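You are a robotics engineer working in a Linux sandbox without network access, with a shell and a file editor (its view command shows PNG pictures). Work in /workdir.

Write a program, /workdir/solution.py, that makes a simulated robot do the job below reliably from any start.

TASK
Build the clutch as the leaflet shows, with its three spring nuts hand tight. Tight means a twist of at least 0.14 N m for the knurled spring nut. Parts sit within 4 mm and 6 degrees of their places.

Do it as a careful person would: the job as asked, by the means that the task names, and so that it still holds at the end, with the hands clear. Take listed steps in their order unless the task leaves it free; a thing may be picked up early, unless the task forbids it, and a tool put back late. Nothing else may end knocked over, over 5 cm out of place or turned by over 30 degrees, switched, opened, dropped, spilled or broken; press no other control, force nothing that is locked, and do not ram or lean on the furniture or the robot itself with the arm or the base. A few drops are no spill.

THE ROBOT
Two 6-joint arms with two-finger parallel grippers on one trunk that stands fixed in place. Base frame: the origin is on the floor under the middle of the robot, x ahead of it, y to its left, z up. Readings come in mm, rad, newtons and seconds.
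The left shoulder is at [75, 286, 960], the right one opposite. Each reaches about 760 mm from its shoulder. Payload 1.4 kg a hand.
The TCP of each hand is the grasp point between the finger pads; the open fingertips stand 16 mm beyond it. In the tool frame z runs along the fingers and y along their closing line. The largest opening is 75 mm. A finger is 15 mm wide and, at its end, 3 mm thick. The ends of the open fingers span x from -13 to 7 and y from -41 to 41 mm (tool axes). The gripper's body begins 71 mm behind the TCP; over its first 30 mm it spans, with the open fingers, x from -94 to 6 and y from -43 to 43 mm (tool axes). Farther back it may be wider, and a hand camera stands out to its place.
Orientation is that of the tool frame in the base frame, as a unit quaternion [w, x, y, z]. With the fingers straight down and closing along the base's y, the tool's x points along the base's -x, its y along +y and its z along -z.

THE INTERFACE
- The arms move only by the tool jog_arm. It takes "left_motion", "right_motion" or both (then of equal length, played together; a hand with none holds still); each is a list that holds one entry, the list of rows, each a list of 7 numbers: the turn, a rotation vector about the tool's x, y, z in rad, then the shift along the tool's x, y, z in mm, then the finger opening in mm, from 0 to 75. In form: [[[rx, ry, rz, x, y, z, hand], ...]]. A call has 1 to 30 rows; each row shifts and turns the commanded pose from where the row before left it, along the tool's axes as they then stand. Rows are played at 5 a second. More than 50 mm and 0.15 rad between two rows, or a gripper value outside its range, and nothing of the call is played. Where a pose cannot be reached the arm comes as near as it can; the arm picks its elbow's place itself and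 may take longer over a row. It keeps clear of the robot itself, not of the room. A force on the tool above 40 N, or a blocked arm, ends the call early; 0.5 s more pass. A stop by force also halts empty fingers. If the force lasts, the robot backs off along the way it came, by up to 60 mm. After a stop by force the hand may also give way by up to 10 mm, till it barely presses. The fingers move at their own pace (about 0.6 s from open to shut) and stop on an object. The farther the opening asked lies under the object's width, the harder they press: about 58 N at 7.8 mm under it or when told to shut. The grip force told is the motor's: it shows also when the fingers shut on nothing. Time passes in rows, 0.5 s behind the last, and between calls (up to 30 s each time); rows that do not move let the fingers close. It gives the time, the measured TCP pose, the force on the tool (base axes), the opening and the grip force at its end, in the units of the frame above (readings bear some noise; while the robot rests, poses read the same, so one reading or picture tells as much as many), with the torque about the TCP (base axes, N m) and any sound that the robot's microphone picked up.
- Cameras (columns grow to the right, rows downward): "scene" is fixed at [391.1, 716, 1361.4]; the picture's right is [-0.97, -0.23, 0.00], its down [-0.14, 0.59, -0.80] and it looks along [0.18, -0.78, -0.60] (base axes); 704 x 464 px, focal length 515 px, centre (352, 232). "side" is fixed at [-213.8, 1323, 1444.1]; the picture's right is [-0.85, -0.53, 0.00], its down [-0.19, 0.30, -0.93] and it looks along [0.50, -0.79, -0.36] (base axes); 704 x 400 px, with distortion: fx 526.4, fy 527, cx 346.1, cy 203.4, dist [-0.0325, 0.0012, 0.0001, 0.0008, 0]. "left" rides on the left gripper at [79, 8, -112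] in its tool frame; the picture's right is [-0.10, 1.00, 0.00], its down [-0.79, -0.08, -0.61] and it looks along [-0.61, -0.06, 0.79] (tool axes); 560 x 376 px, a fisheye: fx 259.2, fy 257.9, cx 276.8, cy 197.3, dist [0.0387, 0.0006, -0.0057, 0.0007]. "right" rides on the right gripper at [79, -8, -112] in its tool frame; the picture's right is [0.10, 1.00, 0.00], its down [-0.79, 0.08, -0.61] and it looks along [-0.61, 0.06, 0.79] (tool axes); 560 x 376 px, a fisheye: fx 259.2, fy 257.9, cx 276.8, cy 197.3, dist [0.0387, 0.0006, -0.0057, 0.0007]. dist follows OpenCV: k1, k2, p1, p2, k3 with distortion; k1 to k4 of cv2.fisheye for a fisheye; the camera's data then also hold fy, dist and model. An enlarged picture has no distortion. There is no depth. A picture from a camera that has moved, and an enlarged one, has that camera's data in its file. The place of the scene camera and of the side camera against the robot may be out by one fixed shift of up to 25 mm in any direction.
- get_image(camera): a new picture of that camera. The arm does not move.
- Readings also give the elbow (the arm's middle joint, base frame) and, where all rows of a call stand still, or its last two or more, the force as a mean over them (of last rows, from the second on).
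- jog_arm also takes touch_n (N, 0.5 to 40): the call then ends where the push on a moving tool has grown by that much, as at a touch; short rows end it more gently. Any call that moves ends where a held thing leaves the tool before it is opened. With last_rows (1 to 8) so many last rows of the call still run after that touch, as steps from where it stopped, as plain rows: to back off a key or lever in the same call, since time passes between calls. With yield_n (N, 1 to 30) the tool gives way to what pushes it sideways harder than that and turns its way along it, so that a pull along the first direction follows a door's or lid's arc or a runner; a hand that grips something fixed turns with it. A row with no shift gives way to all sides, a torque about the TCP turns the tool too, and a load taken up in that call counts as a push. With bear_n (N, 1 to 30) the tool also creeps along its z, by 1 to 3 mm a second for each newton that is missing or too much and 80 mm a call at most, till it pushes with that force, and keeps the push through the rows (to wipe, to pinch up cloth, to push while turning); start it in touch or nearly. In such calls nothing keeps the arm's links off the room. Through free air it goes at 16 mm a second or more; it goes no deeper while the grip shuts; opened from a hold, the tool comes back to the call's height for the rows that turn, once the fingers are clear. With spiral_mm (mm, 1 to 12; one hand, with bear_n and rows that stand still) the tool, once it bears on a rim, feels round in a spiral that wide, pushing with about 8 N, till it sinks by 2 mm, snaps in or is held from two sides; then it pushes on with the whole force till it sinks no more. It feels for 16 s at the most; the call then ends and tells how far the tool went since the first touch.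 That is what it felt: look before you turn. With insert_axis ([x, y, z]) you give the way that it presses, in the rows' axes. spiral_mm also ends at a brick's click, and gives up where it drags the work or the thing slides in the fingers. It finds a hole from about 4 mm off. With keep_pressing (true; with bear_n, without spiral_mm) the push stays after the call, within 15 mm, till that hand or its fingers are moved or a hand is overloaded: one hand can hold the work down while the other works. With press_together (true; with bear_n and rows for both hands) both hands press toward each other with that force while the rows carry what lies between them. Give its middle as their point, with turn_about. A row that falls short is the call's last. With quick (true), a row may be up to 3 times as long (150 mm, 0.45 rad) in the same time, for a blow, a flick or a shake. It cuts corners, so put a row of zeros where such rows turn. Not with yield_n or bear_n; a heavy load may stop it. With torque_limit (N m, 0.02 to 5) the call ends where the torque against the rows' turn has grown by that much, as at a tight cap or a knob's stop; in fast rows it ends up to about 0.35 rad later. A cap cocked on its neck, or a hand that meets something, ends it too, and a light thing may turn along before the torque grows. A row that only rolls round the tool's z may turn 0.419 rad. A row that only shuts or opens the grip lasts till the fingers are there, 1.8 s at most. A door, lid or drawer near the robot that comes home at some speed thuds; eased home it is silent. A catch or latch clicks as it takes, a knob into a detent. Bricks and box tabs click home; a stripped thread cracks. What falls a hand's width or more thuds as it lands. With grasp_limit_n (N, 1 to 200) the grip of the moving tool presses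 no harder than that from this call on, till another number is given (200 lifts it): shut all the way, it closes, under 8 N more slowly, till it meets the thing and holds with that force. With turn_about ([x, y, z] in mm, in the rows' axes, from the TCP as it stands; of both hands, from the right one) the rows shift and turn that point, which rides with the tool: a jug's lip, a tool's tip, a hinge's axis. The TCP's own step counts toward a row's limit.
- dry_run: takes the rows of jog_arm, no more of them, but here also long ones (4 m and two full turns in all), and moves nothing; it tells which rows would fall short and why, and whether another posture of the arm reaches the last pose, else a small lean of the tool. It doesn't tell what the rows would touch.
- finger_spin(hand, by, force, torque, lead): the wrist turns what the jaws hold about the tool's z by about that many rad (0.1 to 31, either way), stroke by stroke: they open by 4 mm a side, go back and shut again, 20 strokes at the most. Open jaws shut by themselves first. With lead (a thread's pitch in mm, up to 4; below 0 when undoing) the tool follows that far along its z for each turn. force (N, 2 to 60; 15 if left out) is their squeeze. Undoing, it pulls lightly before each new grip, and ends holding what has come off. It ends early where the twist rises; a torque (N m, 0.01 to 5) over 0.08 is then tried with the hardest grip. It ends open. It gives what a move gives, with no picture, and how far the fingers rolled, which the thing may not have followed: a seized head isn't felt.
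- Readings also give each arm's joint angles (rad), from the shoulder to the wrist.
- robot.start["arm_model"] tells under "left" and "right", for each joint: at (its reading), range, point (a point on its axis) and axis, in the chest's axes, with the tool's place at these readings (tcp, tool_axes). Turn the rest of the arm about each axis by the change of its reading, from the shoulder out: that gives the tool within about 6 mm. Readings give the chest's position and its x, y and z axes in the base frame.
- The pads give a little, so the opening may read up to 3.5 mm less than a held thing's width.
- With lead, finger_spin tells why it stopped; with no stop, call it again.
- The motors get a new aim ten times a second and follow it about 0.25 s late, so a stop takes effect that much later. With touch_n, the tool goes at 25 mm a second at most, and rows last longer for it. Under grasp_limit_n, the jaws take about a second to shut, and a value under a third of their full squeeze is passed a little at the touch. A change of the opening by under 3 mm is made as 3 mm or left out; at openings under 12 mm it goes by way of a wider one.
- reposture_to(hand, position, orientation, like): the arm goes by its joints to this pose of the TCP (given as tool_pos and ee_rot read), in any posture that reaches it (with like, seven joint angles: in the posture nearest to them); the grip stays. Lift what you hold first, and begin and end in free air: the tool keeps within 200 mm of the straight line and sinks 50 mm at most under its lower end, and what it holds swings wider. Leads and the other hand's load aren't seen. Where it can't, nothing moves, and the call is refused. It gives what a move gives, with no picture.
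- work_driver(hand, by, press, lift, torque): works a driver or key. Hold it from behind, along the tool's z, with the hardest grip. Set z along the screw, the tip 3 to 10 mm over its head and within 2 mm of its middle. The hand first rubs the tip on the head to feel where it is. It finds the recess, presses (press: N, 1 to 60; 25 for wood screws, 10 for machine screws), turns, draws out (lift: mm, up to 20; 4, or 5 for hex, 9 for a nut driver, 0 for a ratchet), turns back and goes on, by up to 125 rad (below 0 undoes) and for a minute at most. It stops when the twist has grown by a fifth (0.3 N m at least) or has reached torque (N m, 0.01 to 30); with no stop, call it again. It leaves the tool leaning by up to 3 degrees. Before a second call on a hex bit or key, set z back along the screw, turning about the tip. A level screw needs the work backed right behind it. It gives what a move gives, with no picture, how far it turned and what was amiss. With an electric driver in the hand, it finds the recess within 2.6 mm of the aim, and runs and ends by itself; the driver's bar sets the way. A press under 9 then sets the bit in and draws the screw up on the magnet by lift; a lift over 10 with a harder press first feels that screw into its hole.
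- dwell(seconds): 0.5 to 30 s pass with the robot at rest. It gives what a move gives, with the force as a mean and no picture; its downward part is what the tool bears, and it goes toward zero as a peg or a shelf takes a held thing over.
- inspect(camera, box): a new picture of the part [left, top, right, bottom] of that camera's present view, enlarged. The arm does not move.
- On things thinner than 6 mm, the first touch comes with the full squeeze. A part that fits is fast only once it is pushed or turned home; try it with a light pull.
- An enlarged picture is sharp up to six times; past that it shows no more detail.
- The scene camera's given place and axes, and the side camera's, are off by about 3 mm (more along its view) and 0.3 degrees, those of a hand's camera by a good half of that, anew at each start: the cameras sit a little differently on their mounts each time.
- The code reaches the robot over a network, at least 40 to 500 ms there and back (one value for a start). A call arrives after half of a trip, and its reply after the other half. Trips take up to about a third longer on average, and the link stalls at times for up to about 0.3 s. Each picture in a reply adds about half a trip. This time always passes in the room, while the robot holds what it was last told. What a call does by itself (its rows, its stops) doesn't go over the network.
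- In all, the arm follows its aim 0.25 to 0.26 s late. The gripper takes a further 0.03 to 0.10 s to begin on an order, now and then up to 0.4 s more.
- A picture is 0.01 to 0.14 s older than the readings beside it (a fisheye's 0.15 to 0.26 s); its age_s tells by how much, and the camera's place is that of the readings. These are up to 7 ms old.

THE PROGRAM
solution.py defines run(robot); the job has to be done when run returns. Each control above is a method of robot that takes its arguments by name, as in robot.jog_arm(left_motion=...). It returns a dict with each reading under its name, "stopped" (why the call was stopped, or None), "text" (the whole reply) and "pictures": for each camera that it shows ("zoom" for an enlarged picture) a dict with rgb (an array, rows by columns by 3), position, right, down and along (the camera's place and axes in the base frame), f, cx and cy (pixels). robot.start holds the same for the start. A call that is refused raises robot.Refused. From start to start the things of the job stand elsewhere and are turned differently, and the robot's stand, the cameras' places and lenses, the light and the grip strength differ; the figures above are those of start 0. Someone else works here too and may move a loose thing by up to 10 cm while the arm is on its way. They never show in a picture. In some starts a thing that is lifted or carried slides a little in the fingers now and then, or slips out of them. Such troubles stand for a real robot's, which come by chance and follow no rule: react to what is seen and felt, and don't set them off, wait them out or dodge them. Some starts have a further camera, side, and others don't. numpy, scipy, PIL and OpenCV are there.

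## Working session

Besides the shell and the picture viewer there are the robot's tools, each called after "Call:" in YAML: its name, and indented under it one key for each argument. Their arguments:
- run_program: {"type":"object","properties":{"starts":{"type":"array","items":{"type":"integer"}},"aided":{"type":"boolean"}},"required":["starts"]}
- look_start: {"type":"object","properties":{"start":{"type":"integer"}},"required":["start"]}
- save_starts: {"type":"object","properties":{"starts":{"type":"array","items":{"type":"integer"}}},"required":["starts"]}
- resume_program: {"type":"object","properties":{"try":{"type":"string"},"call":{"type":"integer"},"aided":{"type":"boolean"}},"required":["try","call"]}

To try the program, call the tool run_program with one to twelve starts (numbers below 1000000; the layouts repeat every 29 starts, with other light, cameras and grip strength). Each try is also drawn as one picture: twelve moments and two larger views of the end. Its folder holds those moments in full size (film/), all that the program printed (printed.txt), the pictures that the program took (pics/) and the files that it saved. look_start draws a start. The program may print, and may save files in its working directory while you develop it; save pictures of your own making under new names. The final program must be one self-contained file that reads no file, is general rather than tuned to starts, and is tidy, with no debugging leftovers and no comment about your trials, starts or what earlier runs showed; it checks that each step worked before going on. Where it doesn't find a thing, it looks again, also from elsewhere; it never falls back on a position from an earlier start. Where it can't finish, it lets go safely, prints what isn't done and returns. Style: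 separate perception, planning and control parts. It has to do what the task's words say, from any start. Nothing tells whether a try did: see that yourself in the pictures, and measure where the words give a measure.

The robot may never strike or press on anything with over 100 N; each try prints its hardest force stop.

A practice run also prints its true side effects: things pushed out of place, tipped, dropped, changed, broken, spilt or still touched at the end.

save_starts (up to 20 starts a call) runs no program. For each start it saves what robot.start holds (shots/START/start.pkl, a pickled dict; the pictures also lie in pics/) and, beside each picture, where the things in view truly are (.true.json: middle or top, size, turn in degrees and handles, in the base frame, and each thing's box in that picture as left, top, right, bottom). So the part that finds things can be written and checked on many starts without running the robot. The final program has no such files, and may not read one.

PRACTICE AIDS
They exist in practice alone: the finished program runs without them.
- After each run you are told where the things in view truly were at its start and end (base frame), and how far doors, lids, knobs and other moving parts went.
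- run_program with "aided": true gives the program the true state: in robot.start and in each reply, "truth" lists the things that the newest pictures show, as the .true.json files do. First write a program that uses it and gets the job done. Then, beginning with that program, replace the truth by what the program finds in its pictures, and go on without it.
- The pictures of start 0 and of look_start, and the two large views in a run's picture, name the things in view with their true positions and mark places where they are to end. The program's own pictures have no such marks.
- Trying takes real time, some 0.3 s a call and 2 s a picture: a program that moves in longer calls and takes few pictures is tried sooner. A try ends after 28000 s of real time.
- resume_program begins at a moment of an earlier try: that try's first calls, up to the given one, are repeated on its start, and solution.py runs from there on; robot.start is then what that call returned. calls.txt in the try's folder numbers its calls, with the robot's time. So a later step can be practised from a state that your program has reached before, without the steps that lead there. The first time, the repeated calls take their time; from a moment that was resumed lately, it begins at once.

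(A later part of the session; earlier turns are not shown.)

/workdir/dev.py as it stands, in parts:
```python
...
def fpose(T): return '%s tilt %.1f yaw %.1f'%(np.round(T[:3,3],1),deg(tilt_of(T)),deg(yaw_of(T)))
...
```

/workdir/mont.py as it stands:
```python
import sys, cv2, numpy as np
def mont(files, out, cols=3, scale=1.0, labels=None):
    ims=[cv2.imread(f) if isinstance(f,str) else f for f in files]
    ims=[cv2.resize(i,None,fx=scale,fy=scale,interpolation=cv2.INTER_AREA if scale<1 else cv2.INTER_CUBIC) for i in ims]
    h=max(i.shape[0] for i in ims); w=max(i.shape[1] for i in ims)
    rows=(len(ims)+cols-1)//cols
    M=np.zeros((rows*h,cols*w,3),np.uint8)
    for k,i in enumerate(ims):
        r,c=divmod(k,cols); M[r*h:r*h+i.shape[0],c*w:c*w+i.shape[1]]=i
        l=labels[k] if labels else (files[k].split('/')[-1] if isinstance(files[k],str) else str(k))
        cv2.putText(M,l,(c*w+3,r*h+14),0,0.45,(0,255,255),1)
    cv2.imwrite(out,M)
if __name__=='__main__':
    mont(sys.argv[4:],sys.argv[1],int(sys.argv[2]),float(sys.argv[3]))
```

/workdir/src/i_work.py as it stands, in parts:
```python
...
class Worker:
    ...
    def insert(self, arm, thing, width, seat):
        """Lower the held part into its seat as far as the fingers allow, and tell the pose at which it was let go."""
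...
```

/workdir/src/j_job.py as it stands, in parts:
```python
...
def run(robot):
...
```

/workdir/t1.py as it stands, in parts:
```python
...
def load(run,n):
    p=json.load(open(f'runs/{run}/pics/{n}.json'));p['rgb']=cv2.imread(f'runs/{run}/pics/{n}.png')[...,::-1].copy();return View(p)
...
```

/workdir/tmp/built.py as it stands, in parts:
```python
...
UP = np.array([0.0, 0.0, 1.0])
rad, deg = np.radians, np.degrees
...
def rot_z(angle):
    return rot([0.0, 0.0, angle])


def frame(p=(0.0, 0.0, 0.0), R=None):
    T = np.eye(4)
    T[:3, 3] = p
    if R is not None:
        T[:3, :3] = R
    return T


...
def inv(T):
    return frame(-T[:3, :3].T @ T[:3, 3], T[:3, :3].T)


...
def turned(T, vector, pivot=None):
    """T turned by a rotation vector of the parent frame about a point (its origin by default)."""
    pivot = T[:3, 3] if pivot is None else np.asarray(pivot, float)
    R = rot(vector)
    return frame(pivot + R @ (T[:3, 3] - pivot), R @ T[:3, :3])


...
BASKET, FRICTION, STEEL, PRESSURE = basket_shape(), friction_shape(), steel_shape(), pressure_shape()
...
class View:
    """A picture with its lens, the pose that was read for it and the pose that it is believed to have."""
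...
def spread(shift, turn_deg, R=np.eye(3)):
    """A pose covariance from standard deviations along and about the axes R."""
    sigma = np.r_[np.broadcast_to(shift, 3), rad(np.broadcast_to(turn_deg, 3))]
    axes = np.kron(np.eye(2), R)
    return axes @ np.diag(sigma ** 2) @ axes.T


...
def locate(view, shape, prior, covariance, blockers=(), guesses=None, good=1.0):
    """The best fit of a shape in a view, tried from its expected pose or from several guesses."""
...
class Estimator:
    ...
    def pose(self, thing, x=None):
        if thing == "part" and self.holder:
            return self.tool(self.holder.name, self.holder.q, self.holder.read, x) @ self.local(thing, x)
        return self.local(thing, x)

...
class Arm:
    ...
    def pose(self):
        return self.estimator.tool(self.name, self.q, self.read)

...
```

View /workdir/tmp/m.png

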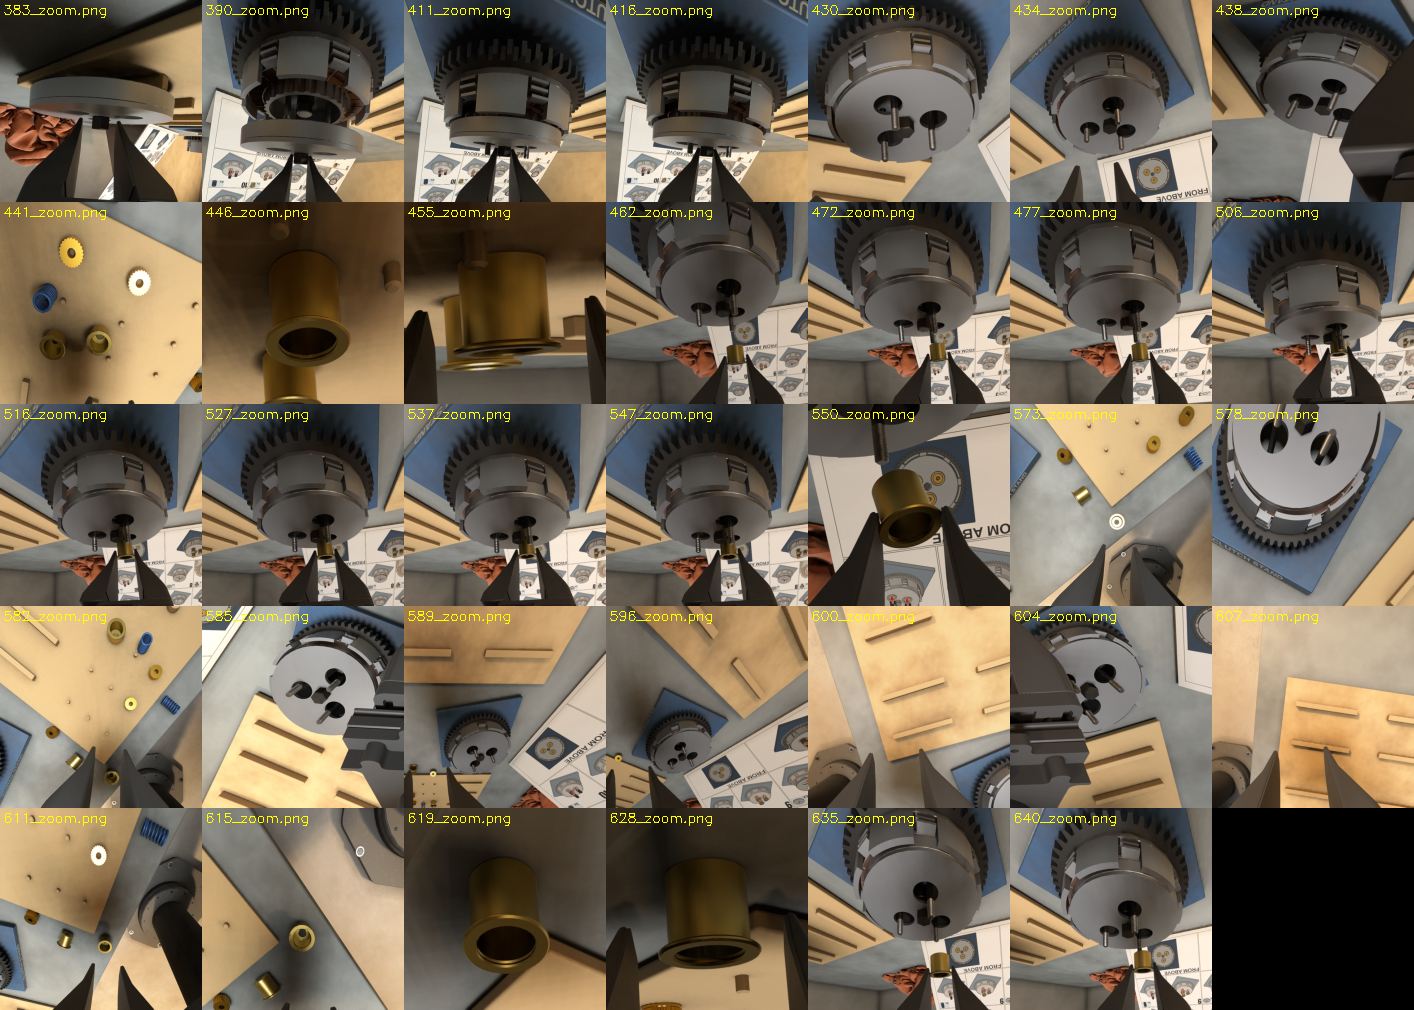

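```bash
cd /workdir && ls runs/035_start1470/pics | grep -E '^4[0-3][0-9]_zoom.png' | tr '\n' ' '; A=runs/035_start2056/pics; B=runs/035_start1470/pics; python3 mont.py tmp/m.png 3 0.8 $A/{391,396,403}_zoom.png $(ls $B/4[12][0-9]_zoom.png | tail -2) $B/431_zoom.png; python3 - <<'E'
import cv2,numpy as np
m=cv2.imread('/workdir/tmp/m.png');cv2.imwrite('/workdir/tmp/m.png',(255*(m/255)**.6).astype(np.uint8))
E
awk '$2>455 && $2<510' runs/035_start2056/calls.txt | awk '{printf "%s:%s%s ", $1,$2,substr($4,1,1)}'; sed -n 418,450p src/b_shapes.py
```

```text
411_zoom.png 412_zoom.png 416_zoom.png 424_zoom.png 430_zoom.png 431_zoom.png 434_zoom.png 435_zoom.png 438_zoom.png 439_zoom.png 340:455.2j 341:456.4j 342:456.4i 343:457.0i 344:458.4j 345:459.4j 346:460.3j 347:461.3j 348:462.3j 349:463.2j 350:463.3i 351:464.7j 352:465.7j 353:466.6j 354:467.6j 355:467.7i 356:469.2j 357:471.4j 358:472.3j 359:474.1j 360:474.2i 361:474.8i 362:479.2j 363:481.9j 364:482.0i 365:482.5i 366:488.4j 367:492.2j 368:492.2i 369:493.1i 370:497.4j 371:497.4i 372:497.8i 373:501.9j 374:502.0i 375:503.9j 376:503.9i 377:505.0j 378:505.9j 379:506.9j 380:507.9j 381:508.8j 382:508.9i class Hand:
    """The gripper at one opening, in the tool's frame, as convex pieces that each want some berth."""

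    # A piece has two cross sections: z, x from and to, y from and to (for a finger: beyond its inner face).
    TIP = ((FINGER_END, FINGER_FRONT, FINGER_BACK, 0.0, 2.9), (-10.8, -26.0, 7.5, 0.0, 7.6))
    ROOT = ((-10.8, -26.0, 7.5, 0.3, 7.6), (-62.0, -85.0, 8.0, 2.5, 28.0))
    BODY = (((-60.0, -99.0, 10.0, -44.0, 44.0), (-95.0, -95.0, 10.0, -44.0, 44.0)),
            ((-95.0, -76.0, -12.0, -32.0, 32.0), (-215.0, -76.0, -12.0, -32.0, 32.0)))
    CAMERA = (((-104.0, 66.0, 89.0, -28.0, 28.0), (-124.0, 66.0, 102.5, -28.0, 28.0)),
              ((-112.0, -12.0, 70.0, -14.0, 14.0), (-130.0, -12.0, 70.0, -14.0, 14.0)))
    BERTHS = np.array([0.0, 0.0, 1.0, 1.0, 4.0, 4.0, 4.0, 4.0])

    def __init__(self, gap):
        self.gap = gap
        pieces = [self.piece(sections, side, gap / 2) for sections in (self.TIP, self.ROOT) for side in (-1, 1)]
        pieces += [self.piece(sections) for sections in self.BODY + self.CAMERA]
        self.planes = np.array([self.faces(*piece) for piece in pieces])
        self.corners = np.array([[(x, y, z) for z, *sides in piece for x in sides[:2] for y in sides[2:]]
                                 for piece in pieces])

    @staticmethod
    def piece(sections, side=1, aside=0.0):
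        return np.array([[z, x0, x1, *sorted(side * (np.array([y0, y1]) + aside))] for z, x0, x1, y0, y1 in sections])

    @staticmethod
    def faces(low, high):
        """The outward normals and offsets of a piece's six faces."""
        slope = (high[1:] - low[1:]) / (high[0] - low[0])
        normals = np.array([[0, 0, 1], [0, 0, -1], [-1, 0, slope[0]], [1, 0, -slope[1]], [0, -1, slope[2]],
                            [0, 1, -slope[3]]])
        limits = np.r_[low[0], -high[0], (low[1:] - slope * low[0]) * [-1, 1, -1, 1]]
        return np.c_[normals, limits] / np.linalg.norm(normals, axis=1)[:, None]
```

View /workdir/tmp/m.png

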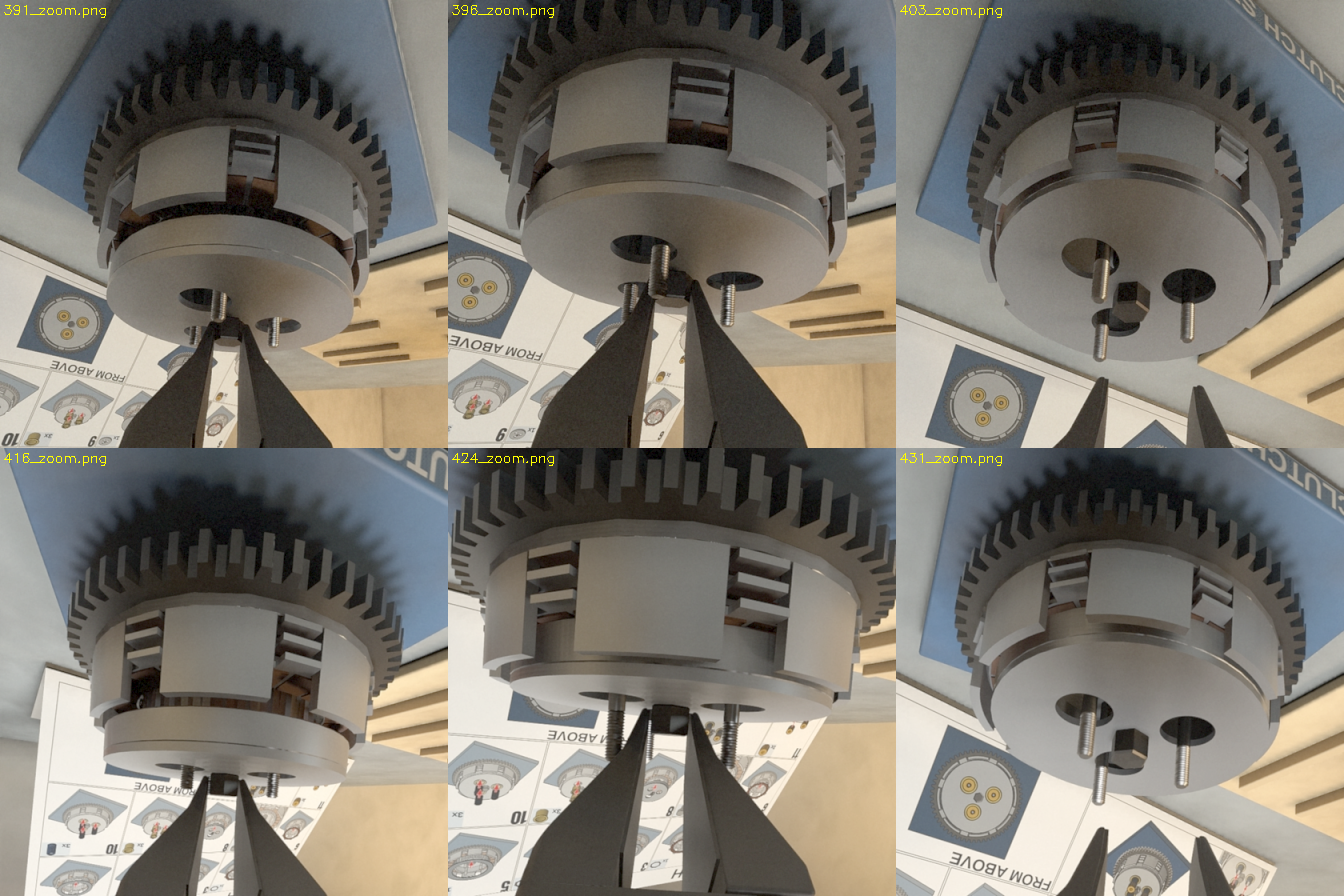

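```bash
cd /workdir && grep -n "basket.*UNSEEN" runs/029_start117/log.txt | head -2; n=$(grep -n "basket.*UNSEEN" runs/029_start117/log.txt | head -1 | cut -d: -f1); sed -n "$((n-22)),$((n+2))p" runs/029_start117/log.txt | cut -c1-200; ls runs/035_start2056/film | tr '\n' ' '; ls runs/035_start1470/film | tr '\n' ' '; awk '$2>520 && $2<600' runs/035_start1470/calls.txt | awk '{printf "%s:%s%s ", $1,$2,substr($4,1,1)}'
```

```text
1197:2552 c1333 #441 left basket q 0.29 437 innov [ 1.8  1.8 -0. ] [ 0.1 -0.2  0.2] UNSEEN
1198:2552 c1334 #442 right basket q 0.34 465 innov [  8.5 -11.5   3.1] [ 0.1 -0.7  0.6] UNSEEN
2503 c1306     felt -35.0 18.00 [0.   0.13 0.18] [-0.3 -1.9  1.9]
2504 c1307     felt -47.8 18.00 [ 0.02 -0.06  0.15] [ 0.2 -1.4  0. ]
2506 c1308     felt -59.6 17.50 [ 0.02 -0.02  0.13] [-0.8 -2.2  0.4]
2511 c1310   tighten [0.07 0.02 0.15 0.11 0.14] idle [ 0.04  0.05  0.03  0.04 -0.  ]
2511 c1311   TRUTH tightened (array([ 0.5, -8.2, -6.4]), 'tilt', 0, 'believed 0', 'z', [822.0, 835.0], 'yaw', -165.0)
2511 c1311   settle 0 [ 0.6 -0.3 -0.5] [ 0.3 -0.3  0.1] -> [ 0.6 -0.3 -0.5] [ 0.3 -0.3  0.1] press 4.2 
2515 c1313     felt -11.2 17.80 [-0.02  0.05  0.12] [ 7.9  3.  -1. ]
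2517 c1314     felt -23.0 17.50 [-0.1  -0.1   0.09] [ 3.8  1.3 -0.1]
2519 c1315     felt -34.5 17.80 [-0.09  0.04  0.19] [ 2.4 -0.7  1.2]
2521 c1316     felt -47.5 17.60 [ 0.06 -0.04  0.1 ] [ 3.2  0.4 -1. ]
2523 c1317     felt -59.8 17.10 [-0.09 -0.1   0.06] [3.2 0.3 0.2]
2528 c1319   tighten [0.11 0.06 0.17 0.07 0.08] idle [ 0.04  0.05  0.03  0.04 -0.  ]
2528 c1320   TRUTH tightened (array([ 0.5, -8.2, -6.4]), 'tilt', 0, 'believed 0', 'z', [822.0, 835.0], 'yaw', -166.0)
2528 c1320   settle 0 [ 0.6 -0.4 -0.4] [ 0.3 -0.2  0.1] -> [ 0.6 -0.4 -0.4] [ 0.3 -0.2  0.1] press 4.1 
2532 c1322     felt -11.2 18.00 [-0.01  0.07  0.09] [3.1 0.8 2.3]
2534 c1323     felt -23.2 17.60 [0.08 0.   0.21] [-3.7 -3.7  1.3]
2535 c1324     felt -35.2 17.80 [-0.06  0.09  0.18] [ 0.7 -1.7  3.1]
2537 c1325     felt -47.5 18.20 [ 0.17 -0.05  0.11] [-4.2 -3.  -0.6]
2539 c1326     felt -59.7 17.50 [ 0.   -0.03  0.17] [-0.4 -2.1  0.1]
2544 c1328   tighten [0.07 0.14 0.15 0.05 0.18] idle [ 0.04  0.05  0.03  0.04 -0.  ]
2544 c1329   TRUTH tightened (array([ 0.5, -8.2, -6.4]), 'tilt', 0, 'believed 0', 'z', [822.0, 835.0], 'yaw', -167.0)
2552 c1332 travel right lag [-4.1  4.2 -2.1] [-0.   0.1 -0. ] r 543
2552 c1333 #441 left basket q 0.29 437 innov [ 1.8  1.8 -0. ] [ 0.1 -0.2  0.2] UNSEEN
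2552 c1334 #442 right basket q 0.34 465 innov [  8.5 -11.5   3.1] [ 0.1 -0.7  0.6] UNSEEN
2557 c1335 travel right lag [-4.4  5.5  2.4] [ 0.2 -0.3 -0.1] r 547
00_0s.png 01_76s.png 02_130s.png 03_257s.png 04_497s.png 05_683s.png 06_935s.png 07_1151s.png 08_1577s.png 09_2156s.png 10_2393s.png 11_2741s.png 00_0s.png 01_78s.png 02_138s.png 03_284s.png 04_544s.png 05_828s.png 06_1023s.png 07_1397s.png 08_1912s.png 09_2484s.png 10_2753s.png 11_3072s.png 403:522.0j 404:522.0i 405:523.9j 406:523.9i 407:525.0j 408:526.0j 409:526.9j 410:527.9j 411:528.9j 412:529.8j 413:529.9i 414:531.0j 415:532.6j 416:535.0j 417:535.1i 418:537.2j 419:541.6j 420:541.7i 421:542.0i 422:543.5j 423:544.5j 424:545.4j 425:546.4j 426:547.3j 427:548.3j 428:549.2j 429:549.3i 430:549.6i 431:550.7j 432:551.7j 433:552.6j 434:552.7i 435:553.1i 436:554.2j 437:555.1j 438:556.1j 439:557.0j 440:558.0j 441:559.0j 442:559.9j 443:560.9j 444:561.8j 445:565.4j 446:568.9j 447:572.5j 448:576.1j 449:577.0j 450:578.0j 451:579.0j 452:579.9j 453:580.9j 454:581.8j 455:582.8j 456:583.8j 457:584.7j 458:585.7j 459:586.7j 460:587.7j 461:588.6j 462:588.7i 463:589.0i 464:590.8j 465:591.9j 466:592.9j 467:593.8j 468:594.8j 469:595.7j 470:596.7j 471:597.6j 472:597.7i 473:598.1i 474:599.2j 
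```

```bash
cd /workdir && grep -nE "TRUTH|CHECKPOINT|TROUBLE|BLOCKED|UNSETTLED|basket q" runs/029_start117/log.txt | awk -F: '$1>1020 && $1<1160' | cut -c1-170 | tail -32; awk '$2>465 && $2<505' runs/035_start1470/calls.txt | awk '{printf "%s:%s%s ", $1,$2,substr($4,1,1)}'; for f in 035_start2056/pics/{391,396,402,403} 035_start1470/pics/{416,424,430,431}; do echo $f $(cat runs/${f}_zoom.json | cut -c1-170); done
```

```text
1022:2092 c1149   TRUTH lowered (array([-0.4,  0. ,  0.9]), 'tilt', 0, 'believed 0', 'z', [828.0, 841.0], 'yaw', -85.0)
1025:2102 c1155 #431 left basket q 0.60 460 innov [0. 0. 0.] [-0. -0.  0.] sur 0
1026:2102 c1156 #432 right basket q 0.62 467 innov [ 0.9 -1.1  0.2] [-0.1  0.  -0. ] sur 2
1028:2102 c1157   TRUTH seated (array([-0.4, -0.2,  0.3]), 'tilt', 0, 'believed 0', 'z', [828.0, 841.0], 'yaw', -125.0)
1032:2110 c1160 #435 right basket q 0.62 228 innov [ 1.7 -1.  -0.2] [-0.  0. -0.] sur 5
1034:2114 c1163 #437 right basket q 0.60 340 innov [-0.  -0.4 -0.4] [ 0.   0.  -0.1] sur 1
1038:2125 c1172 #439 right basket q 0.57 341 innov [-0.7  0.9  0.1] [0.1 0.  0.1] sur 1
1088:2314 c1204   settle 3 [ 3.3 10.5  8.3] [ 3.7 -3.1  5.2] -> [ 3.  10.4  6.2] [ 1.2 -1.8  1.7] press -18.5 UNSETTLED
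1093:2333 c1210   TRUTH run down (array([ 0.5, -8.2, -5.4]), 'tilt', 0, 'believed 0', 'z', [822.0, 835.0], 'yaw', -101.0)
1107:2363 c1227   TRUTH tightened (array([ 0.5, -8.2, -6.4]), 'tilt', 0, 'believed 0', 'z', [822.0, 835.0], 'yaw', -142.0)
1115:2381 c1237   TRUTH tightened (array([ 0.5, -8.2, -6.4]), 'tilt', 0, 'believed 0', 'z', [822.0, 835.0], 'yaw', -144.0)
1123:2397 c1246   TRUTH tightened (array([ 0.5, -8.2, -6.4]), 'tilt', 0, 'believed 0', 'z', [822.0, 835.0], 'yaw', -155.0)
1131:2413 c1255   TRUTH tightened (array([ 0.5, -8.2, -6.4]), 'tilt', 0, 'believed 0', 'z', [822.0, 835.0], 'yaw', -158.0)
1139:2428 c1264   TRUTH tightened (array([ 0.5, -8.2, -6.4]), 'tilt', 0, 'believed 0', 'z', [822.0, 835.0], 'yaw', -159.0)
1147:2445 c1273   TRUTH tightened (array([ 0.5, -8.2, -6.4]), 'tilt', 0, 'believed 0', 'z', [822.0, 835.0], 'yaw', -161.0)
1155:2461 c1282   TRUTH tightened (array([ 0.5, -8.2, -6.4]), 'tilt', 0, 'believed 0', 'z', [822.0, 835.0], 'yaw', -162.0)
365:465.2j 366:466.2j 367:467.2j 368:468.1j 369:469.1j 370:470.0j 371:470.1i 372:470.8i 373:472.3j 374:473.2j 375:474.2j 376:474.3i 377:476.0j 378:477.0j 379:477.9j 380:478.9j 381:479.9j 382:480.8j 383:481.8j 384:481.8i 385:483.4j 386:485.6j 387:487.0j 388:488.8j 389:488.8i 390:489.4i 391:494.4j 392:497.2j 393:497.2i 394:497.8i 395:503.0j 035_start2056/pics/391 {"position": [475.5, -105.8, 874.3], "right": [-0.7597, 0.6495, -0.0317], "down": [0.1274, 0.1966, 0.9722], "along": [0.6376, 0.7345, -0.2322], "f": 375.9, "cx": 288.1, "
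035_start2056/pics/396 {"position": [475.5, -105.9, 867.4], "right": [-0.7605, 0.6485, -0.0316], "down": [0.1305, 0.2003, 0.971], "along": [0.6361, 0.7344, -0.237], "f": 467.5, "cx": 284.5, "cy
035_start2056/pics/402 {"position": [455.3, 322.7, 1063.4], "right": [0.9659, 0.258, 0.0229], "down": [0.0339, -0.2133, 0.9764], "along": [0.2568, -0.9423, -0.2148], "f": 1308.6, "cx": 234.3, "
035_start2056/pics/403 {"position": [407.5, -97.6, 954.4], "right": [-0.5646, 0.8251, -0.021], "down": [0.3, 0.229, 0.926], "along": [0.7689, 0.5166, -0.3768], "f": 663.3, "cx": 321.8, "cy": 58
035_start1470/pics/416 {"position": [465.5, -1.3, 836.3], "right": [-0.423, 0.9057, -0.0286], "down": [-0.0294, 0.0179, 0.9994], "along": [0.9056, 0.4236, 0.019], "f": 367.7, "cx": 279.4, "cy":
035_start1470/pics/424 {"position": [465.7, 0.2, 823.3], "right": [-0.4217, 0.9064, -0.0258], "down": [-0.0333, 0.013, 0.9994], "along": [0.9061, 0.4223, 0.0247], "f": 487.5, "cx": 276.7, "cy":
035_start1470/pics/430 {"position": [442.4, 367.6, 1066.4], "right": [0.9133, 0.4031, 0.0578], "down": [0.035, -0.2191, 0.975], "along": [0.4058, -0.8885, -0.2142], "f": 1314.5, "cx": 231.3, "c
035_start1470/pics/431 {"position": [421.3, -49.3, 929.7], "right": [-0.5705, 0.8211, -0.0221], "down": [0.1931, 0.1603, 0.968], "along": [0.7983, 0.5479, -0.2501], "f": 689.7, "cx": 319.0, "cy
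```

```bash
cd /workdir && cat > tmp/fitpic.py <<'E'
import sys; sys.path.insert(0,'/workdir'); sys.path.insert(0,'/workdir/src')
from j_job import *
def view(p):
    d=json.load(open(p+'_zoom.json'));d['rgb']=cv2.imread(p+'_zoom.png')[...,::-1].copy();return View('x',d)
def fitb(v,B,bl=()):
    best=None
    for a in (0,8,-8):
        g=turned(B,rad(a)*UP);f=locate(v,BASKET,g,spread(15,6),[(PRESSURE,g@frame(55.7*UP))]*0,[g])
        f=locate(v,BASKET,f.pose,spread(3,3),[(PRESSURE,f.pose@frame(55.7*UP))])
        if best is None or f.quality>best.quality:best=f
    return best
if __name__=='__main__':
  for run,B,ns in(('035_start2056',frame([566,-2,740],rot_z(rad(-90))),(384,402,391,396,403,406,411)),('035_start1470',frame([595,60,740],rot_z(rad(-81))),(412,430,416,424,431,434,439))):
    for n in ns:
        v=view(f'runs/{run}/pics/{n}');f=fitb(v,B)
        g=f.pose@frame(58*UP);p=max((locate(v,PRESSURE,g,spread([3,3,6],[2,2,10]),[(BASKET,f.pose)],[turned(g,rad(a)*UP)]) for a in(0,7,-7,14,-14)),key=lambda f:f.quality)
        print(run[-4:],n,np.round(v.eye),'%.2f'%f.quality,fpose(f.pose),'| plate %.2f'%p.quality,fpose(inv(f.pose)@p.pose))
E
python3 tmp/fitpic.py
```

```text
2056 384 [ 455.  323. 1063.] 0.51 [557.4  -6.4 737.4] tilt 2.0 yaw -90.3 | plate 0.67 [-0.2  0.3 70.4] tilt 0.0 yaw 14.8
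2056 402 [ 455.  323. 1063.] 0.63 [557.6  -6.7 737. ] tilt 1.9 yaw -90.3 | plate 0.74 [-1.4 -0.3 56.7] tilt 0.1 yaw 15.1
2056 391 [ 476. -106.  874.] 0.64 [562.5  -2.6 734.9] tilt 2.7 yaw -90.6 | plate 0.67 [ 0.1  0.1 68.7] tilt 0.4 yaw 14.9
2056 396 [ 476. -106.  867.] 0.62 [563.2  -2.8 735. ] tilt 2.5 yaw -90.7 | plate 0.73 [ 0.2 -0.4 61.1] tilt 0.2 yaw 15.0
2056 403 [408. -98. 954.] 0.66 [560.7  -5.9 732.8] tilt 2.2 yaw -90.8 | plate 0.77 [ 0.2 -0.7 56.5] tilt 0.1 yaw 15.0
2056 406 [ 391.  109. 1014.] 0.66 [560.5   4.  734.3] tilt 2.1 yaw -90.3 | plate 0.76 [-0.5 -0.4 56.5] tilt 0.3 yaw 14.9
2056 411 [ 473. -168.  958.] 0.67 [559.2  -5.6 733.3] tilt 2.7 yaw -90.7 | plate 0.76 [ 0.5 -0.2 56.4] tilt 0.1 yaw 15.0
1470 412 [ 442.  368. 1066.] 0.50 [604.1  63.3 743.8] tilt 0.4 yaw -77.9 | plate 0.60 [-0.8 -1.  66.9] tilt 0.4 yaw 14.8
1470 430 [ 442.  368. 1066.] 0.61 [604.2  63.1 743.5] tilt 0.4 yaw -78.0 | plate 0.72 [-3.4 -0.3 56.6] tilt 0.1 yaw 14.2
1470 416 [466.  -1. 836.] 0.54 [597.2  64.4 735.8] tilt 2.6 yaw -83.0 | plate 0.78 [ 0.3 -0.3 66.3] tilt 1.6 yaw 14.7
1470 424 [466.   0. 823.] 0.59 [595.6  63.1 733.8] tilt 3.4 yaw -83.4 | plate 0.75 [-1.6  0.4 56.1] tilt 0.5 yaw 14.2
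1470 431 [421. -49. 930.] 0.67 [592.3  56.5 731.5] tilt 2.9 yaw -83.6 | plate 0.75 [-1.9 -0.9 56.6] tilt 0.2 yaw 14.0
1470 434 [ 400.  139. 1013.] 0.63 [604.2  52.3 749.3] tilt 2.4 yaw -77.3 | plate 0.73 [-2.5 -0.2 56.3] tilt 0.6 yaw 13.9
1470 439 [ 470. -104.  930.] 0.56 [587.2  56.1 732.1] tilt 4.9 yaw -83.2 | plate 0.76 [-1.6 -0.5 55.9] tilt 2.6 yaw 13.9
```

```bash
cd /workdir && grep -n "turns\|def untwisted\|def rivals" src/b_shapes.py src/c_vision.py; grep -n "def untwisted" -A22 src/b_shapes.py; sed -n 230,245p src/c_vision.py; grep -n "^def basket_shape" -A62 src/b_shapes.py; for d in runs/03[024]*; do [ -f $d/cp/7.pkl ] || continue; echo -n "${d:14}:"; sed -n '/CHECKPOINT 6/,/CHECKPOINT 7/p' $d/log.txt | sed -n '/release/,$p' | grep "basket q" | awk '{printf "%s ",$7}'; done
```

```text
src/b_shapes.py:31:        self.cylinders, self.solids, self.boxes, self.false_turns = [], [], [], []
src/b_shapes.py:143:    def turns(self):
src/b_shapes.py:144:        """The turns about z that leave the shape as it is, in steps of 10 degrees for a round one."""
src/b_shapes.py:153:        return [pose @ frame(R=rot_z(a)) for a in self.false_turns]
src/b_shapes.py:155:    def rivals(self, pose):
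src/b_shapes.py:162:    def untwisted(self, pose, like):
src/b_shapes.py:248:    s.false_turns = rad([15, -15])
src/b_shapes.py:268:    s.false_turns = rad([12, -12, 24, -24])
src/b_shapes.py:330:    """A right-handed coil whose end turns lie flatter; seen from near its axis it looks like a tube."""
src/b_shapes.py:336:        coil, wire, turns, end, rise, low, high = 6.83, 1.13, 7.8, 0.88, 1.32, 1.2, 30.65
src/b_shapes.py:338:        self.knots = np.array([0, end, turns - end, turns]), np.array([low, low + rise, high - rise, high])
src/b_shapes.py:339:        t = np.linspace(0.02, turns - 0.02, 150)
src/b_shapes.py:355:        return [pose @ frame(self.PITCH * (turns + coils) * UP, rot_z(2 * np.pi * turns))
src/b_shapes.py:356:                for turns in (0, -1 / 3, 1 / 3) for coils in (0, -1, 1)
src/b_shapes.py:357:                if 0 < abs(turns) + abs(coils) and abs(turns + coils) < 1.2]
src/c_vision.py:244:    turns about its axis, and the poses so turned. A pose that is seen edge-on counts for nothing."""
162:    def untwisted(self, pose, like):
163-        """A pose of a round shape, with the spin about its axis taken from another pose."""
164-        return pose if self.period else frame(pose[:3, 3], rot(swing(like[:3, 2], pose[:3, 2])) @ like[:3, :3])
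165-
166-    def middle(self, pose):
167-        return apply(pose, [0.0, 0.0, self.height / 2])
168-
169-    def bounds(self, pose):
170-        """Points on the two end rims of the cylinder that holds the shape."""
171-        return apply(pose, [polar(self.radius, a, z) for a in np.arange(16) * np.pi / 8 for z in (0.0, self.height)])
172-
173-    def hides(self, points, eye):
174-        """Which points (in the shape's frame) it hides from an eye."""
175-        rays = unit(eye - points)
176-        middle = np.array([0.0, 0.0, self.height / 2]) - points
177-        along = (middle * rays).sum(1)
178-        half = self.radius ** 2 + self.height ** 2 / 4 - (middle * middle).sum(1) + along ** 2
179-        crossing = np.flatnonzero((half > 0) & (along + np.sqrt(np.abs(half)) > 1))
180-        hidden = np.zeros(len(points), bool)
181-        if len(crossing):
182-            half, along = np.sqrt(half[crossing]), along[crossing]
183-            first, last = np.maximum(along - half, 0.7), along + half
184-            steps = np.linspace(0, 1, 70 if self.radius > 30 else 30) ** 1.4


def polish(view, shape, fit, prior, covariance, blockers):
    """The best of a fit and its lookalikes."""
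    if not fit.count:
        return fit
    end_on = shape is SPRING and SPRING.end_on(apply(inv(fit.pose), view.eye))
    starts = [fit.pose] + ([] if end_on else shape.lookalikes(fit.pose))
    return max((refine([view], shape, start, prior, covariance, blockers, NARROW[1:]) for start in starts),
               key=lambda other: other.score)


def matches(view, field, shape, poses, yaws):
    """For many poses of a shape: how well its main edges agree with a field of edge directions at the best of some
    turns about its axis, and the poses so turned. A pose that is seen edge-on counts for nothing."""
    scores, spins = np.zeros((len(yaws), len(poses))), np.array([frame(R=rot_z(yaw)) for yaw in yaws])
198:def basket_shape():
199-    s = Shape("clutch basket", STUD_TOP, 114.0, 2 * np.pi)
200-    s.box((0, 0), 80, 80, 0, 13, 4.4)
201-    s.teeth(54, (67.17, 71.8), (0.6, 0.4), rad(1.667), 35.8, 1)
202-    slot = 7.755 / 60
203-    for i in range(8):
204-        span = (i * np.pi / 4 + slot, (i + 1) * np.pi / 4 - slot)
205-        s.arc(62.35, WALL_TOP, 1, 1, 12, span)
206-        s.arc(58.58, WALL_TOP, -1, 1, 12, span)
207-        for a, side in zip(span, (-1, 1)):
208-            face = side * np.cross(UP, heading(a))
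209-            s.line(polar(62.35, a, FLOOR), polar(62.35, a, WALL_TOP), heading(a), face, 8)
210-            s.line(polar(58.58, a, FLOOR), polar(58.58, a, WALL_TOP), -heading(a), face, 8)
211-            s.line(polar(58.58, a, WALL_TOP), polar(62.35, a, WALL_TOP), face, UP, 2)
212-    s.teeth(30, (39.86, 41.25), (0.7, 0.29), 0.0, HUB_TOP, 1)
213-    s.arc(36.5, HUB_TOP, -1, 1, 70)
214-    s.arc(36.5, FLOOR, -1, 1, 50)
215-    s.arc(8.95, BOSS_TOP, 1, 1, 24)
216-    s.arc(4.31, BOSS_TOP, -1, 1, 16)
217-    s.arc(8.95, FLOOR, 1, 1, 24)
218-    s.cylinder(8.95, FLOOR, BOSS_TOP, 5)
219-    for stud in STUDS * 1.004:
220-        s.cylinder(2.7, FLOOR, 79.0, 12, stud)
221-        s.cylinder(3.0, 79.0, STUD_TOP - 1, 8, stud)
222-        s.arc(2.1, STUD_TOP, 1, 1, 8, centre=stud)
223-        s.solid(0, 2.9, FLOOR, STUD_TOP - 0.3, stud)
224-    s.solid(0, 69.5, 27, 35.8)
225-    s.solid(0, 62.35, 13, FLOOR)
226-    s.solid(58.58, 62.35, FLOOR, WALL_TOP, keep=on_sector(8, 7.755, False))
227-    s.solid(36.5, 40.2, FLOOR, HUB_TOP)
228-    s.solid(4.31, 8.95, FLOOR, BOSS_TOP)
229-    return s
230-
231-
232-def friction_shape():
233-    inner, outer, tip, half = 43.1, 56.95, 62.5, 6.34
234-    s = Shape("friction plate", 3.0, 63.0, rad(45))
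235-    s.arc(inner, 2.5, -1, 1, 60)
236-    tab = np.arcsin(half / outer)
237-    for i in range(8):
238-        R = rot_z(i * np.pi / 4)
239-        s.arc(outer, 2.5, 1, 1, 8, (i * np.pi / 4 + tab, (i + 1) * np.pi / 4 - tab))
240-        s.line(R @ [tip, -half, 2.5], R @ [tip, half, 2.5], R[:, 0], UP, 4)
241-        for side in (-1, 1):
242-            s.line(R @ [outer, side * half, 2.5], R @ [tip, side * half, 2.5], side * R[:, 1], UP, 3)
243-    for i in range(24):
244-        a = (i + 0.5) * np.pi / 12
245-        s.arc(55.9, 3.0, 0, 1, 2, (a - 0.111, a + 0.111))
246-        for side in (-1, 1):
247-            s.line(polar(44.2, a + side * 0.111, 3), polar(55.9, a + side * 0.111, 3), UP, UP, 3)
248-    s.false_turns = rad([15, -15])
249-    s.solid(inner, outer, 0, 2.7)
250-    s.solid(outer - 1, tip, 0, 2.7, keep=on_sector(8, half, True))
251-    return s
252-
253-
254-def steel_shape():
255-    s = Shape("steel plate", 2.0, 56.0, rad(12))
256-    s.arc(56.0, 2.0, 1, 1, 120)
257-    s.teeth(30, (42.78, 41.2), (0.71, 0.37), rad(6.0), 2.0, -1)
258-    s.coarse |= np.abs((s.creases[:, 1] * unit(s.creases[:, 0])).sum(1)) < 0.3
259-    s.solid(42.8, 56, 0, 2)
260-    return s
232:0.48 0.46 233:0.46 0.48 236:0.45 0.47 241:0.46 0.47 293:0.44 0.49 297:0.47 0.49 298:0.44 0.45 0.48 0.44 0.44 0.48 0.44 0.45 302:0.50 0.51 305:0.43 0.46 306:0.49 0.51 308:0.48 0.52 311:0.47 0.49 312:0.47 0.48 314:0.46 0.45 316:0.44 0.47 317:0.44 0.46 1478:0.46 0.49 
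```

```bash
cd /workdir && sed -n 140,162p src/b_shapes.py; sed -n 125,278p src/d_arm.py
```

```text
        return pieces

    def turns(self):
        """The turns about z that leave the shape as it is, in steps of 10 degrees for a round one."""
        return np.array([frame(R=rot_z(a)) for a in np.arange(0, 2 * np.pi - 1e-6, self.period or rad(10))])

    def ways_up(self, pose):
        """The poses, either end up, that are the same as this one."""
        return [pose]

    def lookalikes(self, pose):
        """Nearby poses that a fit could mistake for this one."""
        return [pose @ frame(R=rot_z(a)) for a in self.false_turns]

    def rivals(self, pose):
        """Poses that cannot be told from this one in a poor view."""
        return [pose @ frame(R=rot_z(self.period * k / 6)) for k in range(1, 6) if self.period]

    def flipped(self, pose):
        return pose @ turned(np.eye(4), [np.pi, 0, 0], self.height / 2 * UP)

    def untwisted(self, pose, like):
            self.posture = q.copy(), inv(nominal), (J[2] + weight_arm[1] * J[3] - weight_arm[0] * J[4]) / 300.0
        _, back, load = self.posture
        bent = q + x[self.JOINT] + x[self.PLAY] + x[self.SAG] * load + x[self.GAIN] * (q - self.TYPICAL)
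        T = self.kinematics.forward(bent) @ back @ read @ nudged(np.eye(4), x[self.TOOL])
        T = shifted(turned(T, x[self.BASE][3:], self.kinematics.base), self.shift(x, read))
        return nudged(T, x[self.LOCAL])


class Estimator:
    """A Kalman filter over the errors of the arms and cameras, and the poses of the fixtures and of one part."""

    FIXED_SIGMA = np.r_[[14.0] * 3, rad([0.35] * 3)]
    THINGS = (BASKET.name, PLATE_TRAY.name, PARTS_TRAY.name, "part")

    def __init__(self, kinematics):
        self.errors = {name: ArmErrors(k) for name, k in kinematics.items()}
        sigmas = {"left": ArmErrors.SIGMA, "right": ArmErrors.SIGMA, "scene": self.FIXED_SIGMA,
                  "side": self.FIXED_SIGMA, **{thing: np.ones(6) for thing in self.THINGS}}
        ends = np.cumsum([len(s) for s in sigmas.values()])
        self.index = {name: np.arange(end - len(s), end) for (name, s), end in zip(sigmas.items(), ends)}
        self.x = np.zeros(ends[-1])
        self.P = np.diag(np.concatenate(list(sigmas.values())) ** 2)
        self.reference = {thing: np.eye(4) for thing in self.THINGS}
        self.holder = None

    def state(self, name, x=None):
        return (self.x if x is None else x)[self.index[name]]

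    def tool(self, name, q, read, x=None):
        return self.errors[name].tool(self.state(name, x), q, read)

    def mount(self, name, nominal, x=None):
        return nudged(nominal, self.state(name, x)[ArmErrors.MOUNT])

    def camera(self, view, x=None):
        if view.camera in self.errors:
            return self.tool(view.camera, view.q, view.read_tool, x) @ self.mount(view.camera, view.mount, x)
        return nudged(view.read_pose, self.state(view.camera, x))

    def local(self, thing, x=None):
        """A thing's pose in the room or, for a held part, in the tool's frame."""
        return nudged(self.reference[thing], self.state(thing, x))

    def pose(self, thing, x=None):
        if thing == "part" and self.holder:
            return self.tool(self.holder.name, self.holder.q, self.holder.read, x) @ self.local(thing, x)
        return self.local(thing, x)

    def sources(self, thing):
        return {thing, self.holder.name} if thing == "part" and self.holder else {thing}

    def jacobian(self, function, names):
        """How a pose that depends on the named groups of states moves and turns with them."""
        H, here = np.zeros((6, len(self.x))), function(self.x)
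        for i in np.concatenate([self.index[name] for name in names]):
            x = self.x.copy()
            x[i] += 1e-5
            H[:, i] = small_offset(function(x), here) * 1e5
        return H

    def sighting(self, view, expected, names):
        """How the pose at which a thing shows in a view changes with the states."""
        held_still = self.camera(view)
        return self.jacobian(lambda x: held_still @ inv(self.camera(view, x)) @ expected(x), {view.camera, *names})

    def doubt(self, view, thing):
        """The covariance of the pose at which a tracked thing, or a thing at a given pose, will show in a view."""
        if isinstance(thing, str):
            H = self.sighting(view, lambda x: self.pose(thing, x), self.sources(thing))
        else:
            H = self.sighting(view, lambda x: thing, ())
        return H @ self.P @ H.T

    def track(self, thing, pose, covariance):
        index = self.index[thing]
        self.reference[thing], self.x[index] = pose, 0.0
        self.P[index] = self.P[:, index] = 0.0
        self.loosen(thing, covariance)
        if thing == "part":
            self.holder = None

    def loosen(self, thing, covariance):
        self.P[np.ix_(self.index[thing], self.index[thing])] += covariance

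    def distrust(self, camera):
        """Put a surprise down to an error of a hand's pose that holds only around its present posture."""
        if camera in self.errors:
            index = self.index[camera][ArmErrors.LOCAL]
            self.P[np.ix_(index, index)] += spread(3.0, 0.5)

    def hand_over(self, arm):
        """From now on the part rides with an arm, or (None) stays where it is."""
        index, names = self.index["part"], self.sources("part") | ({arm.name} if arm else set())

        def anew(x):
            pose = self.pose("part", x)
            return inv(self.tool(arm.name, arm.q, arm.read, x)) @ pose if arm else pose
        F = np.eye(len(self.x))
        F[index] = self.jacobian(anew, names)
        self.reference["part"], self.holder = anew(self.x), arm
        self.x[index] = 0.0
        self.P = F @ self.P @ F.T

    def travelled(self, name, distance, joint_travel):
        """An arm's local error fades as it moves, and the play in a joint shifts as that joint turns."""
        sigma = self.errors[name].wander(self.state(name))
        for group, kept in ((ArmErrors.LOCAL, np.full(6, np.exp(-distance / 150.0))),
                            (ArmErrors.PLAY, np.exp(-np.abs(joint_travel) / rad(0.25)))):
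            index = self.index[name][group]
            self.x[index] *= kept
            self.P[index] *= kept[:, None]
            self.P[:, index] *= kept
            self.P[index, index] += (1 - kept ** 2) * sigma[group] ** 2

    def absorb(self, view, fit, expected, names, slack, gate=np.inf):
        """Learn from a fit that should have had the expected pose, unless it is too far off; view and fit follow."""
        spread_of_fit = np.linalg.inv(fit.information + np.diag([1e-3] * 3 + [3.0] * 3))
        relative = inv(view.pose) @ fit.pose
        pull = np.clip(spread_of_fit @ fit.pull, *np.outer([-1, 1], [5, 5, 5, 0.1, 0.1, 0.1]))
        start = self.x.copy()
        for _ in range(2):
            H = self.sighting(view, expected, names)
            innovation = offset(self.camera(view) @ relative, expected(self.x)) + pull + H @ (self.x - start)
            weight = np.linalg.inv(H @ self.P @ H.T + spread_of_fit + slack)
            self.last_surprise = innovation @ weight @ innovation  # DEV
            if innovation @ weight @ innovation > gate:
                self.x = start
                return False
            gain = self.P @ H.T @ weight
            self.x = start + gain @ innovation
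            if np.abs(innovation[:3]).max() < 3 and np.abs(innovation[3:]).max() < 0.015:
                break
        self.P = self.P - gain @ H @ self.P
        self.P = (self.P + self.P.T) / 2
        view.pose = self.camera(view)
        fit.pose = view.pose @ relative
        return True

    def see(self, view, thing, shape, fit, gate=np.inf):
        """Learn from a fit of a tracked thing. A small thing tells little about its distance and its lean."""
        sight = fit.pose[:3, 3] - view.eye
        blur = max(0.08, 0.35 / view.scale_at(fit.pose[:3, 3])) / min(shape.radius, 70.0)
        slack = spread(0.1, deg(blur))
        slack[:3, :3] += max(blur, 0.02 * (shape.radius < 30)) ** 2 * np.outer(sight, sight)
        if shape is SPRING:
            slack += spread([0, 0, 1.5], [0, 0, 20], fit.pose[:3, :3])
        if not shape.period:
            self.reference[thing] = self.reference[thing] @ frame(R=rot_z(yaw_of(inv(self.pose(thing)) @ fit.pose)))
        return self.absorb(view, fit, lambda x: self.pose(thing, x), self.sources(thing), slack, gate)

    def see_fingers(self, view, fit):
        self.absorb(view, fit, lambda x: self.tool(view.camera, view.q, view.read_tool, x), (), spread(0.1, 0.1))
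```

```bash
cd /workdir && grep -E "basket" runs/034_start1470/log.txt | head -9 | cut -c1-150; for d in runs/029* runs/03[0124]*; do echo -n "${d:14}:$(grep 'discover.*basket' $d/log.txt | head -1 | awk '{print $9}')/$(grep ' basket q' $d/log.txt | grep -v discover| head -6 | awk '{s+=$7}END{printf "%.2f",s/6}') "; done; grep -n "^def scan" -A16 src/c_vision.py;  grep -n "^def matches" -A22 src/c_vision.py; python3 mont.py tmp/m.png 3 0.8 $(ls runs/034_start1470/dbg/00[1-3]*)
```

```text
   0 c4 #1 discover scene clutch basket q 0.61 1020 [607.7  46.6 744.9] tilt 0.3 yaw 54.6
   7 c7 #2 left basket q 0.54 1034 innov [-2.8  6.7  8. ] [-1.8 -1.5  3. ] sur 2
  10 c9 #3 left basket q 0.58 968 innov [-1.1 -2.6  0.2] [-0.3 -0.2 -0.1] sur 2
  14 c11 #4 left basket q 0.54 950 innov [-0.6 -0.7 -0.3] [-0.2  0.1 -0.1] sur 1
  47 c24 #14 right basket q 0.58 1050 innov [-7.5 -3.5 -8.7] [ 0.7  2.6 -3.7] sur 2
  49 c26 #15 right basket q 0.59 958 innov [0.4 0.8 0.6] [0.1 0.1 0.1] sur 0
  52 c28 #16 right basket q 0.59 926 innov [-0.9  0.8  1.7] [-0.2 -0.2  0.1] sur 3
 121 c74 #40 left basket q 0.55 801 innov [-0.6 -1.3  0.1] [-0.   0.  -0.1] sur 1
 121 c75 #42 right basket q 0.57 847 innov [ 0.1 -1.   0.4] [0.1 0.1 0. ] sur 1
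116:0.73/0.72 117:0.71/0.71 120:0.73/0.71 125:0.72/0.71 129:0.73/0.72 130:0.30/0.71 133:0.69/0.72 136:0.70/0.71 141:0.72/0.71 144:0.73/0.71 906:0.74/0.70 907:0.60/0.71 232:0.72/0.72 233:0.74/0.71 236:0.73/0.72 241:0.73/0.72 910:0.73/0.71 911:0.72/0.72 912:0.73/0.72 913:0.74/0.71 914:0.72/0.71 915:0.73/0.71 916:0.69/0.72 917:0.73/0.72 293:0.73/0.71 297:0.71/0.72 298:0.53/0.71 302:0.74/0.72 305:0.57/0.71 306:0.71/0.71 308:0.72/0.71 311:0.73/0.71 312:0.68/0.71 314:0.73/0.72 316:0.73/0.71 317:0.73/0.72 1470:0.61/0.57 1478:0.72/0.70 276:def scan(view, shape, centre, half, yaws, count=3):
277-    """The level poses around a centre at which a shape's main edges match best, the best first."""
278-    scale = view.scale_at(centre)
279-    step = max(3.0, 2.5 / scale)
280-    field = view.orientations(round(0.7 * step * scale))
281-    return peaks(*matches(view, field, shape, frames(grid(centre, half, step), np.eye(3)), yaws), count, 50.0)
242:def matches(view, field, shape, poses, yaws):
243-    """For many poses of a shape: how well its main edges agree with a field of edge directions at the best of some
244-    turns about its axis, and the poses so turned. A pose that is seen edge-on counts for nothing."""
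245-    scores, spins = np.zeros((len(yaws), len(poses))), np.array([frame(R=rot_z(yaw)) for yaw in yaws])
246-    for row, spin in zip(scores, spins):
247-        eye = apply(inv(frame(poses[:, :3, 3].mean(0)) @ spin), view.eye)
248-        points, tangents, coarse = shape.edges(eye)
249-        chosen = np.flatnonzero(coarse & ~shape.hides(points, eye))
250-        chosen = chosen[np.linspace(0, len(chosen) - 1, 110).astype(int)]
251-        for first in range(0, len(poses), 500):
252-            batch = (poses[first:first + 500] @ spin).transpose(0, 2, 1)
253-            world = points[chosen] @ batch[:, :3, :3] + batch[:, 3:, :3]
254-            pixels = view.project(world)
255-            u, v = np.moveaxis(unit(view.project(world + tangents[chosen] @ batch[:, :3, :3]) - pixels), -1, 0)
256-            found = sample(field, pixels)
257-            agreement = (found[..., 0] * (v * v - u * u) - found[..., 1] * 2 * u * v) * view.covers(pixels)
258-            facing = (unit(view.eye - batch[:, 3, :3]) * batch[:, 2, :3]).sum(1)
259-            row[first:first + 500] = agreement.mean(1) * np.clip(facing / 0.4, 0.0, 1.0)
260-    return scores.max(0), poses @ spins[scores.argmax(0)]
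261-
262-
263-def grid(centre, half, step):
264-    return centre + np.stack(np.meshgrid(*(np.arange(-h, h + 1, step) for h in half), [0.0]), -1).reshape(-1, 3)
```

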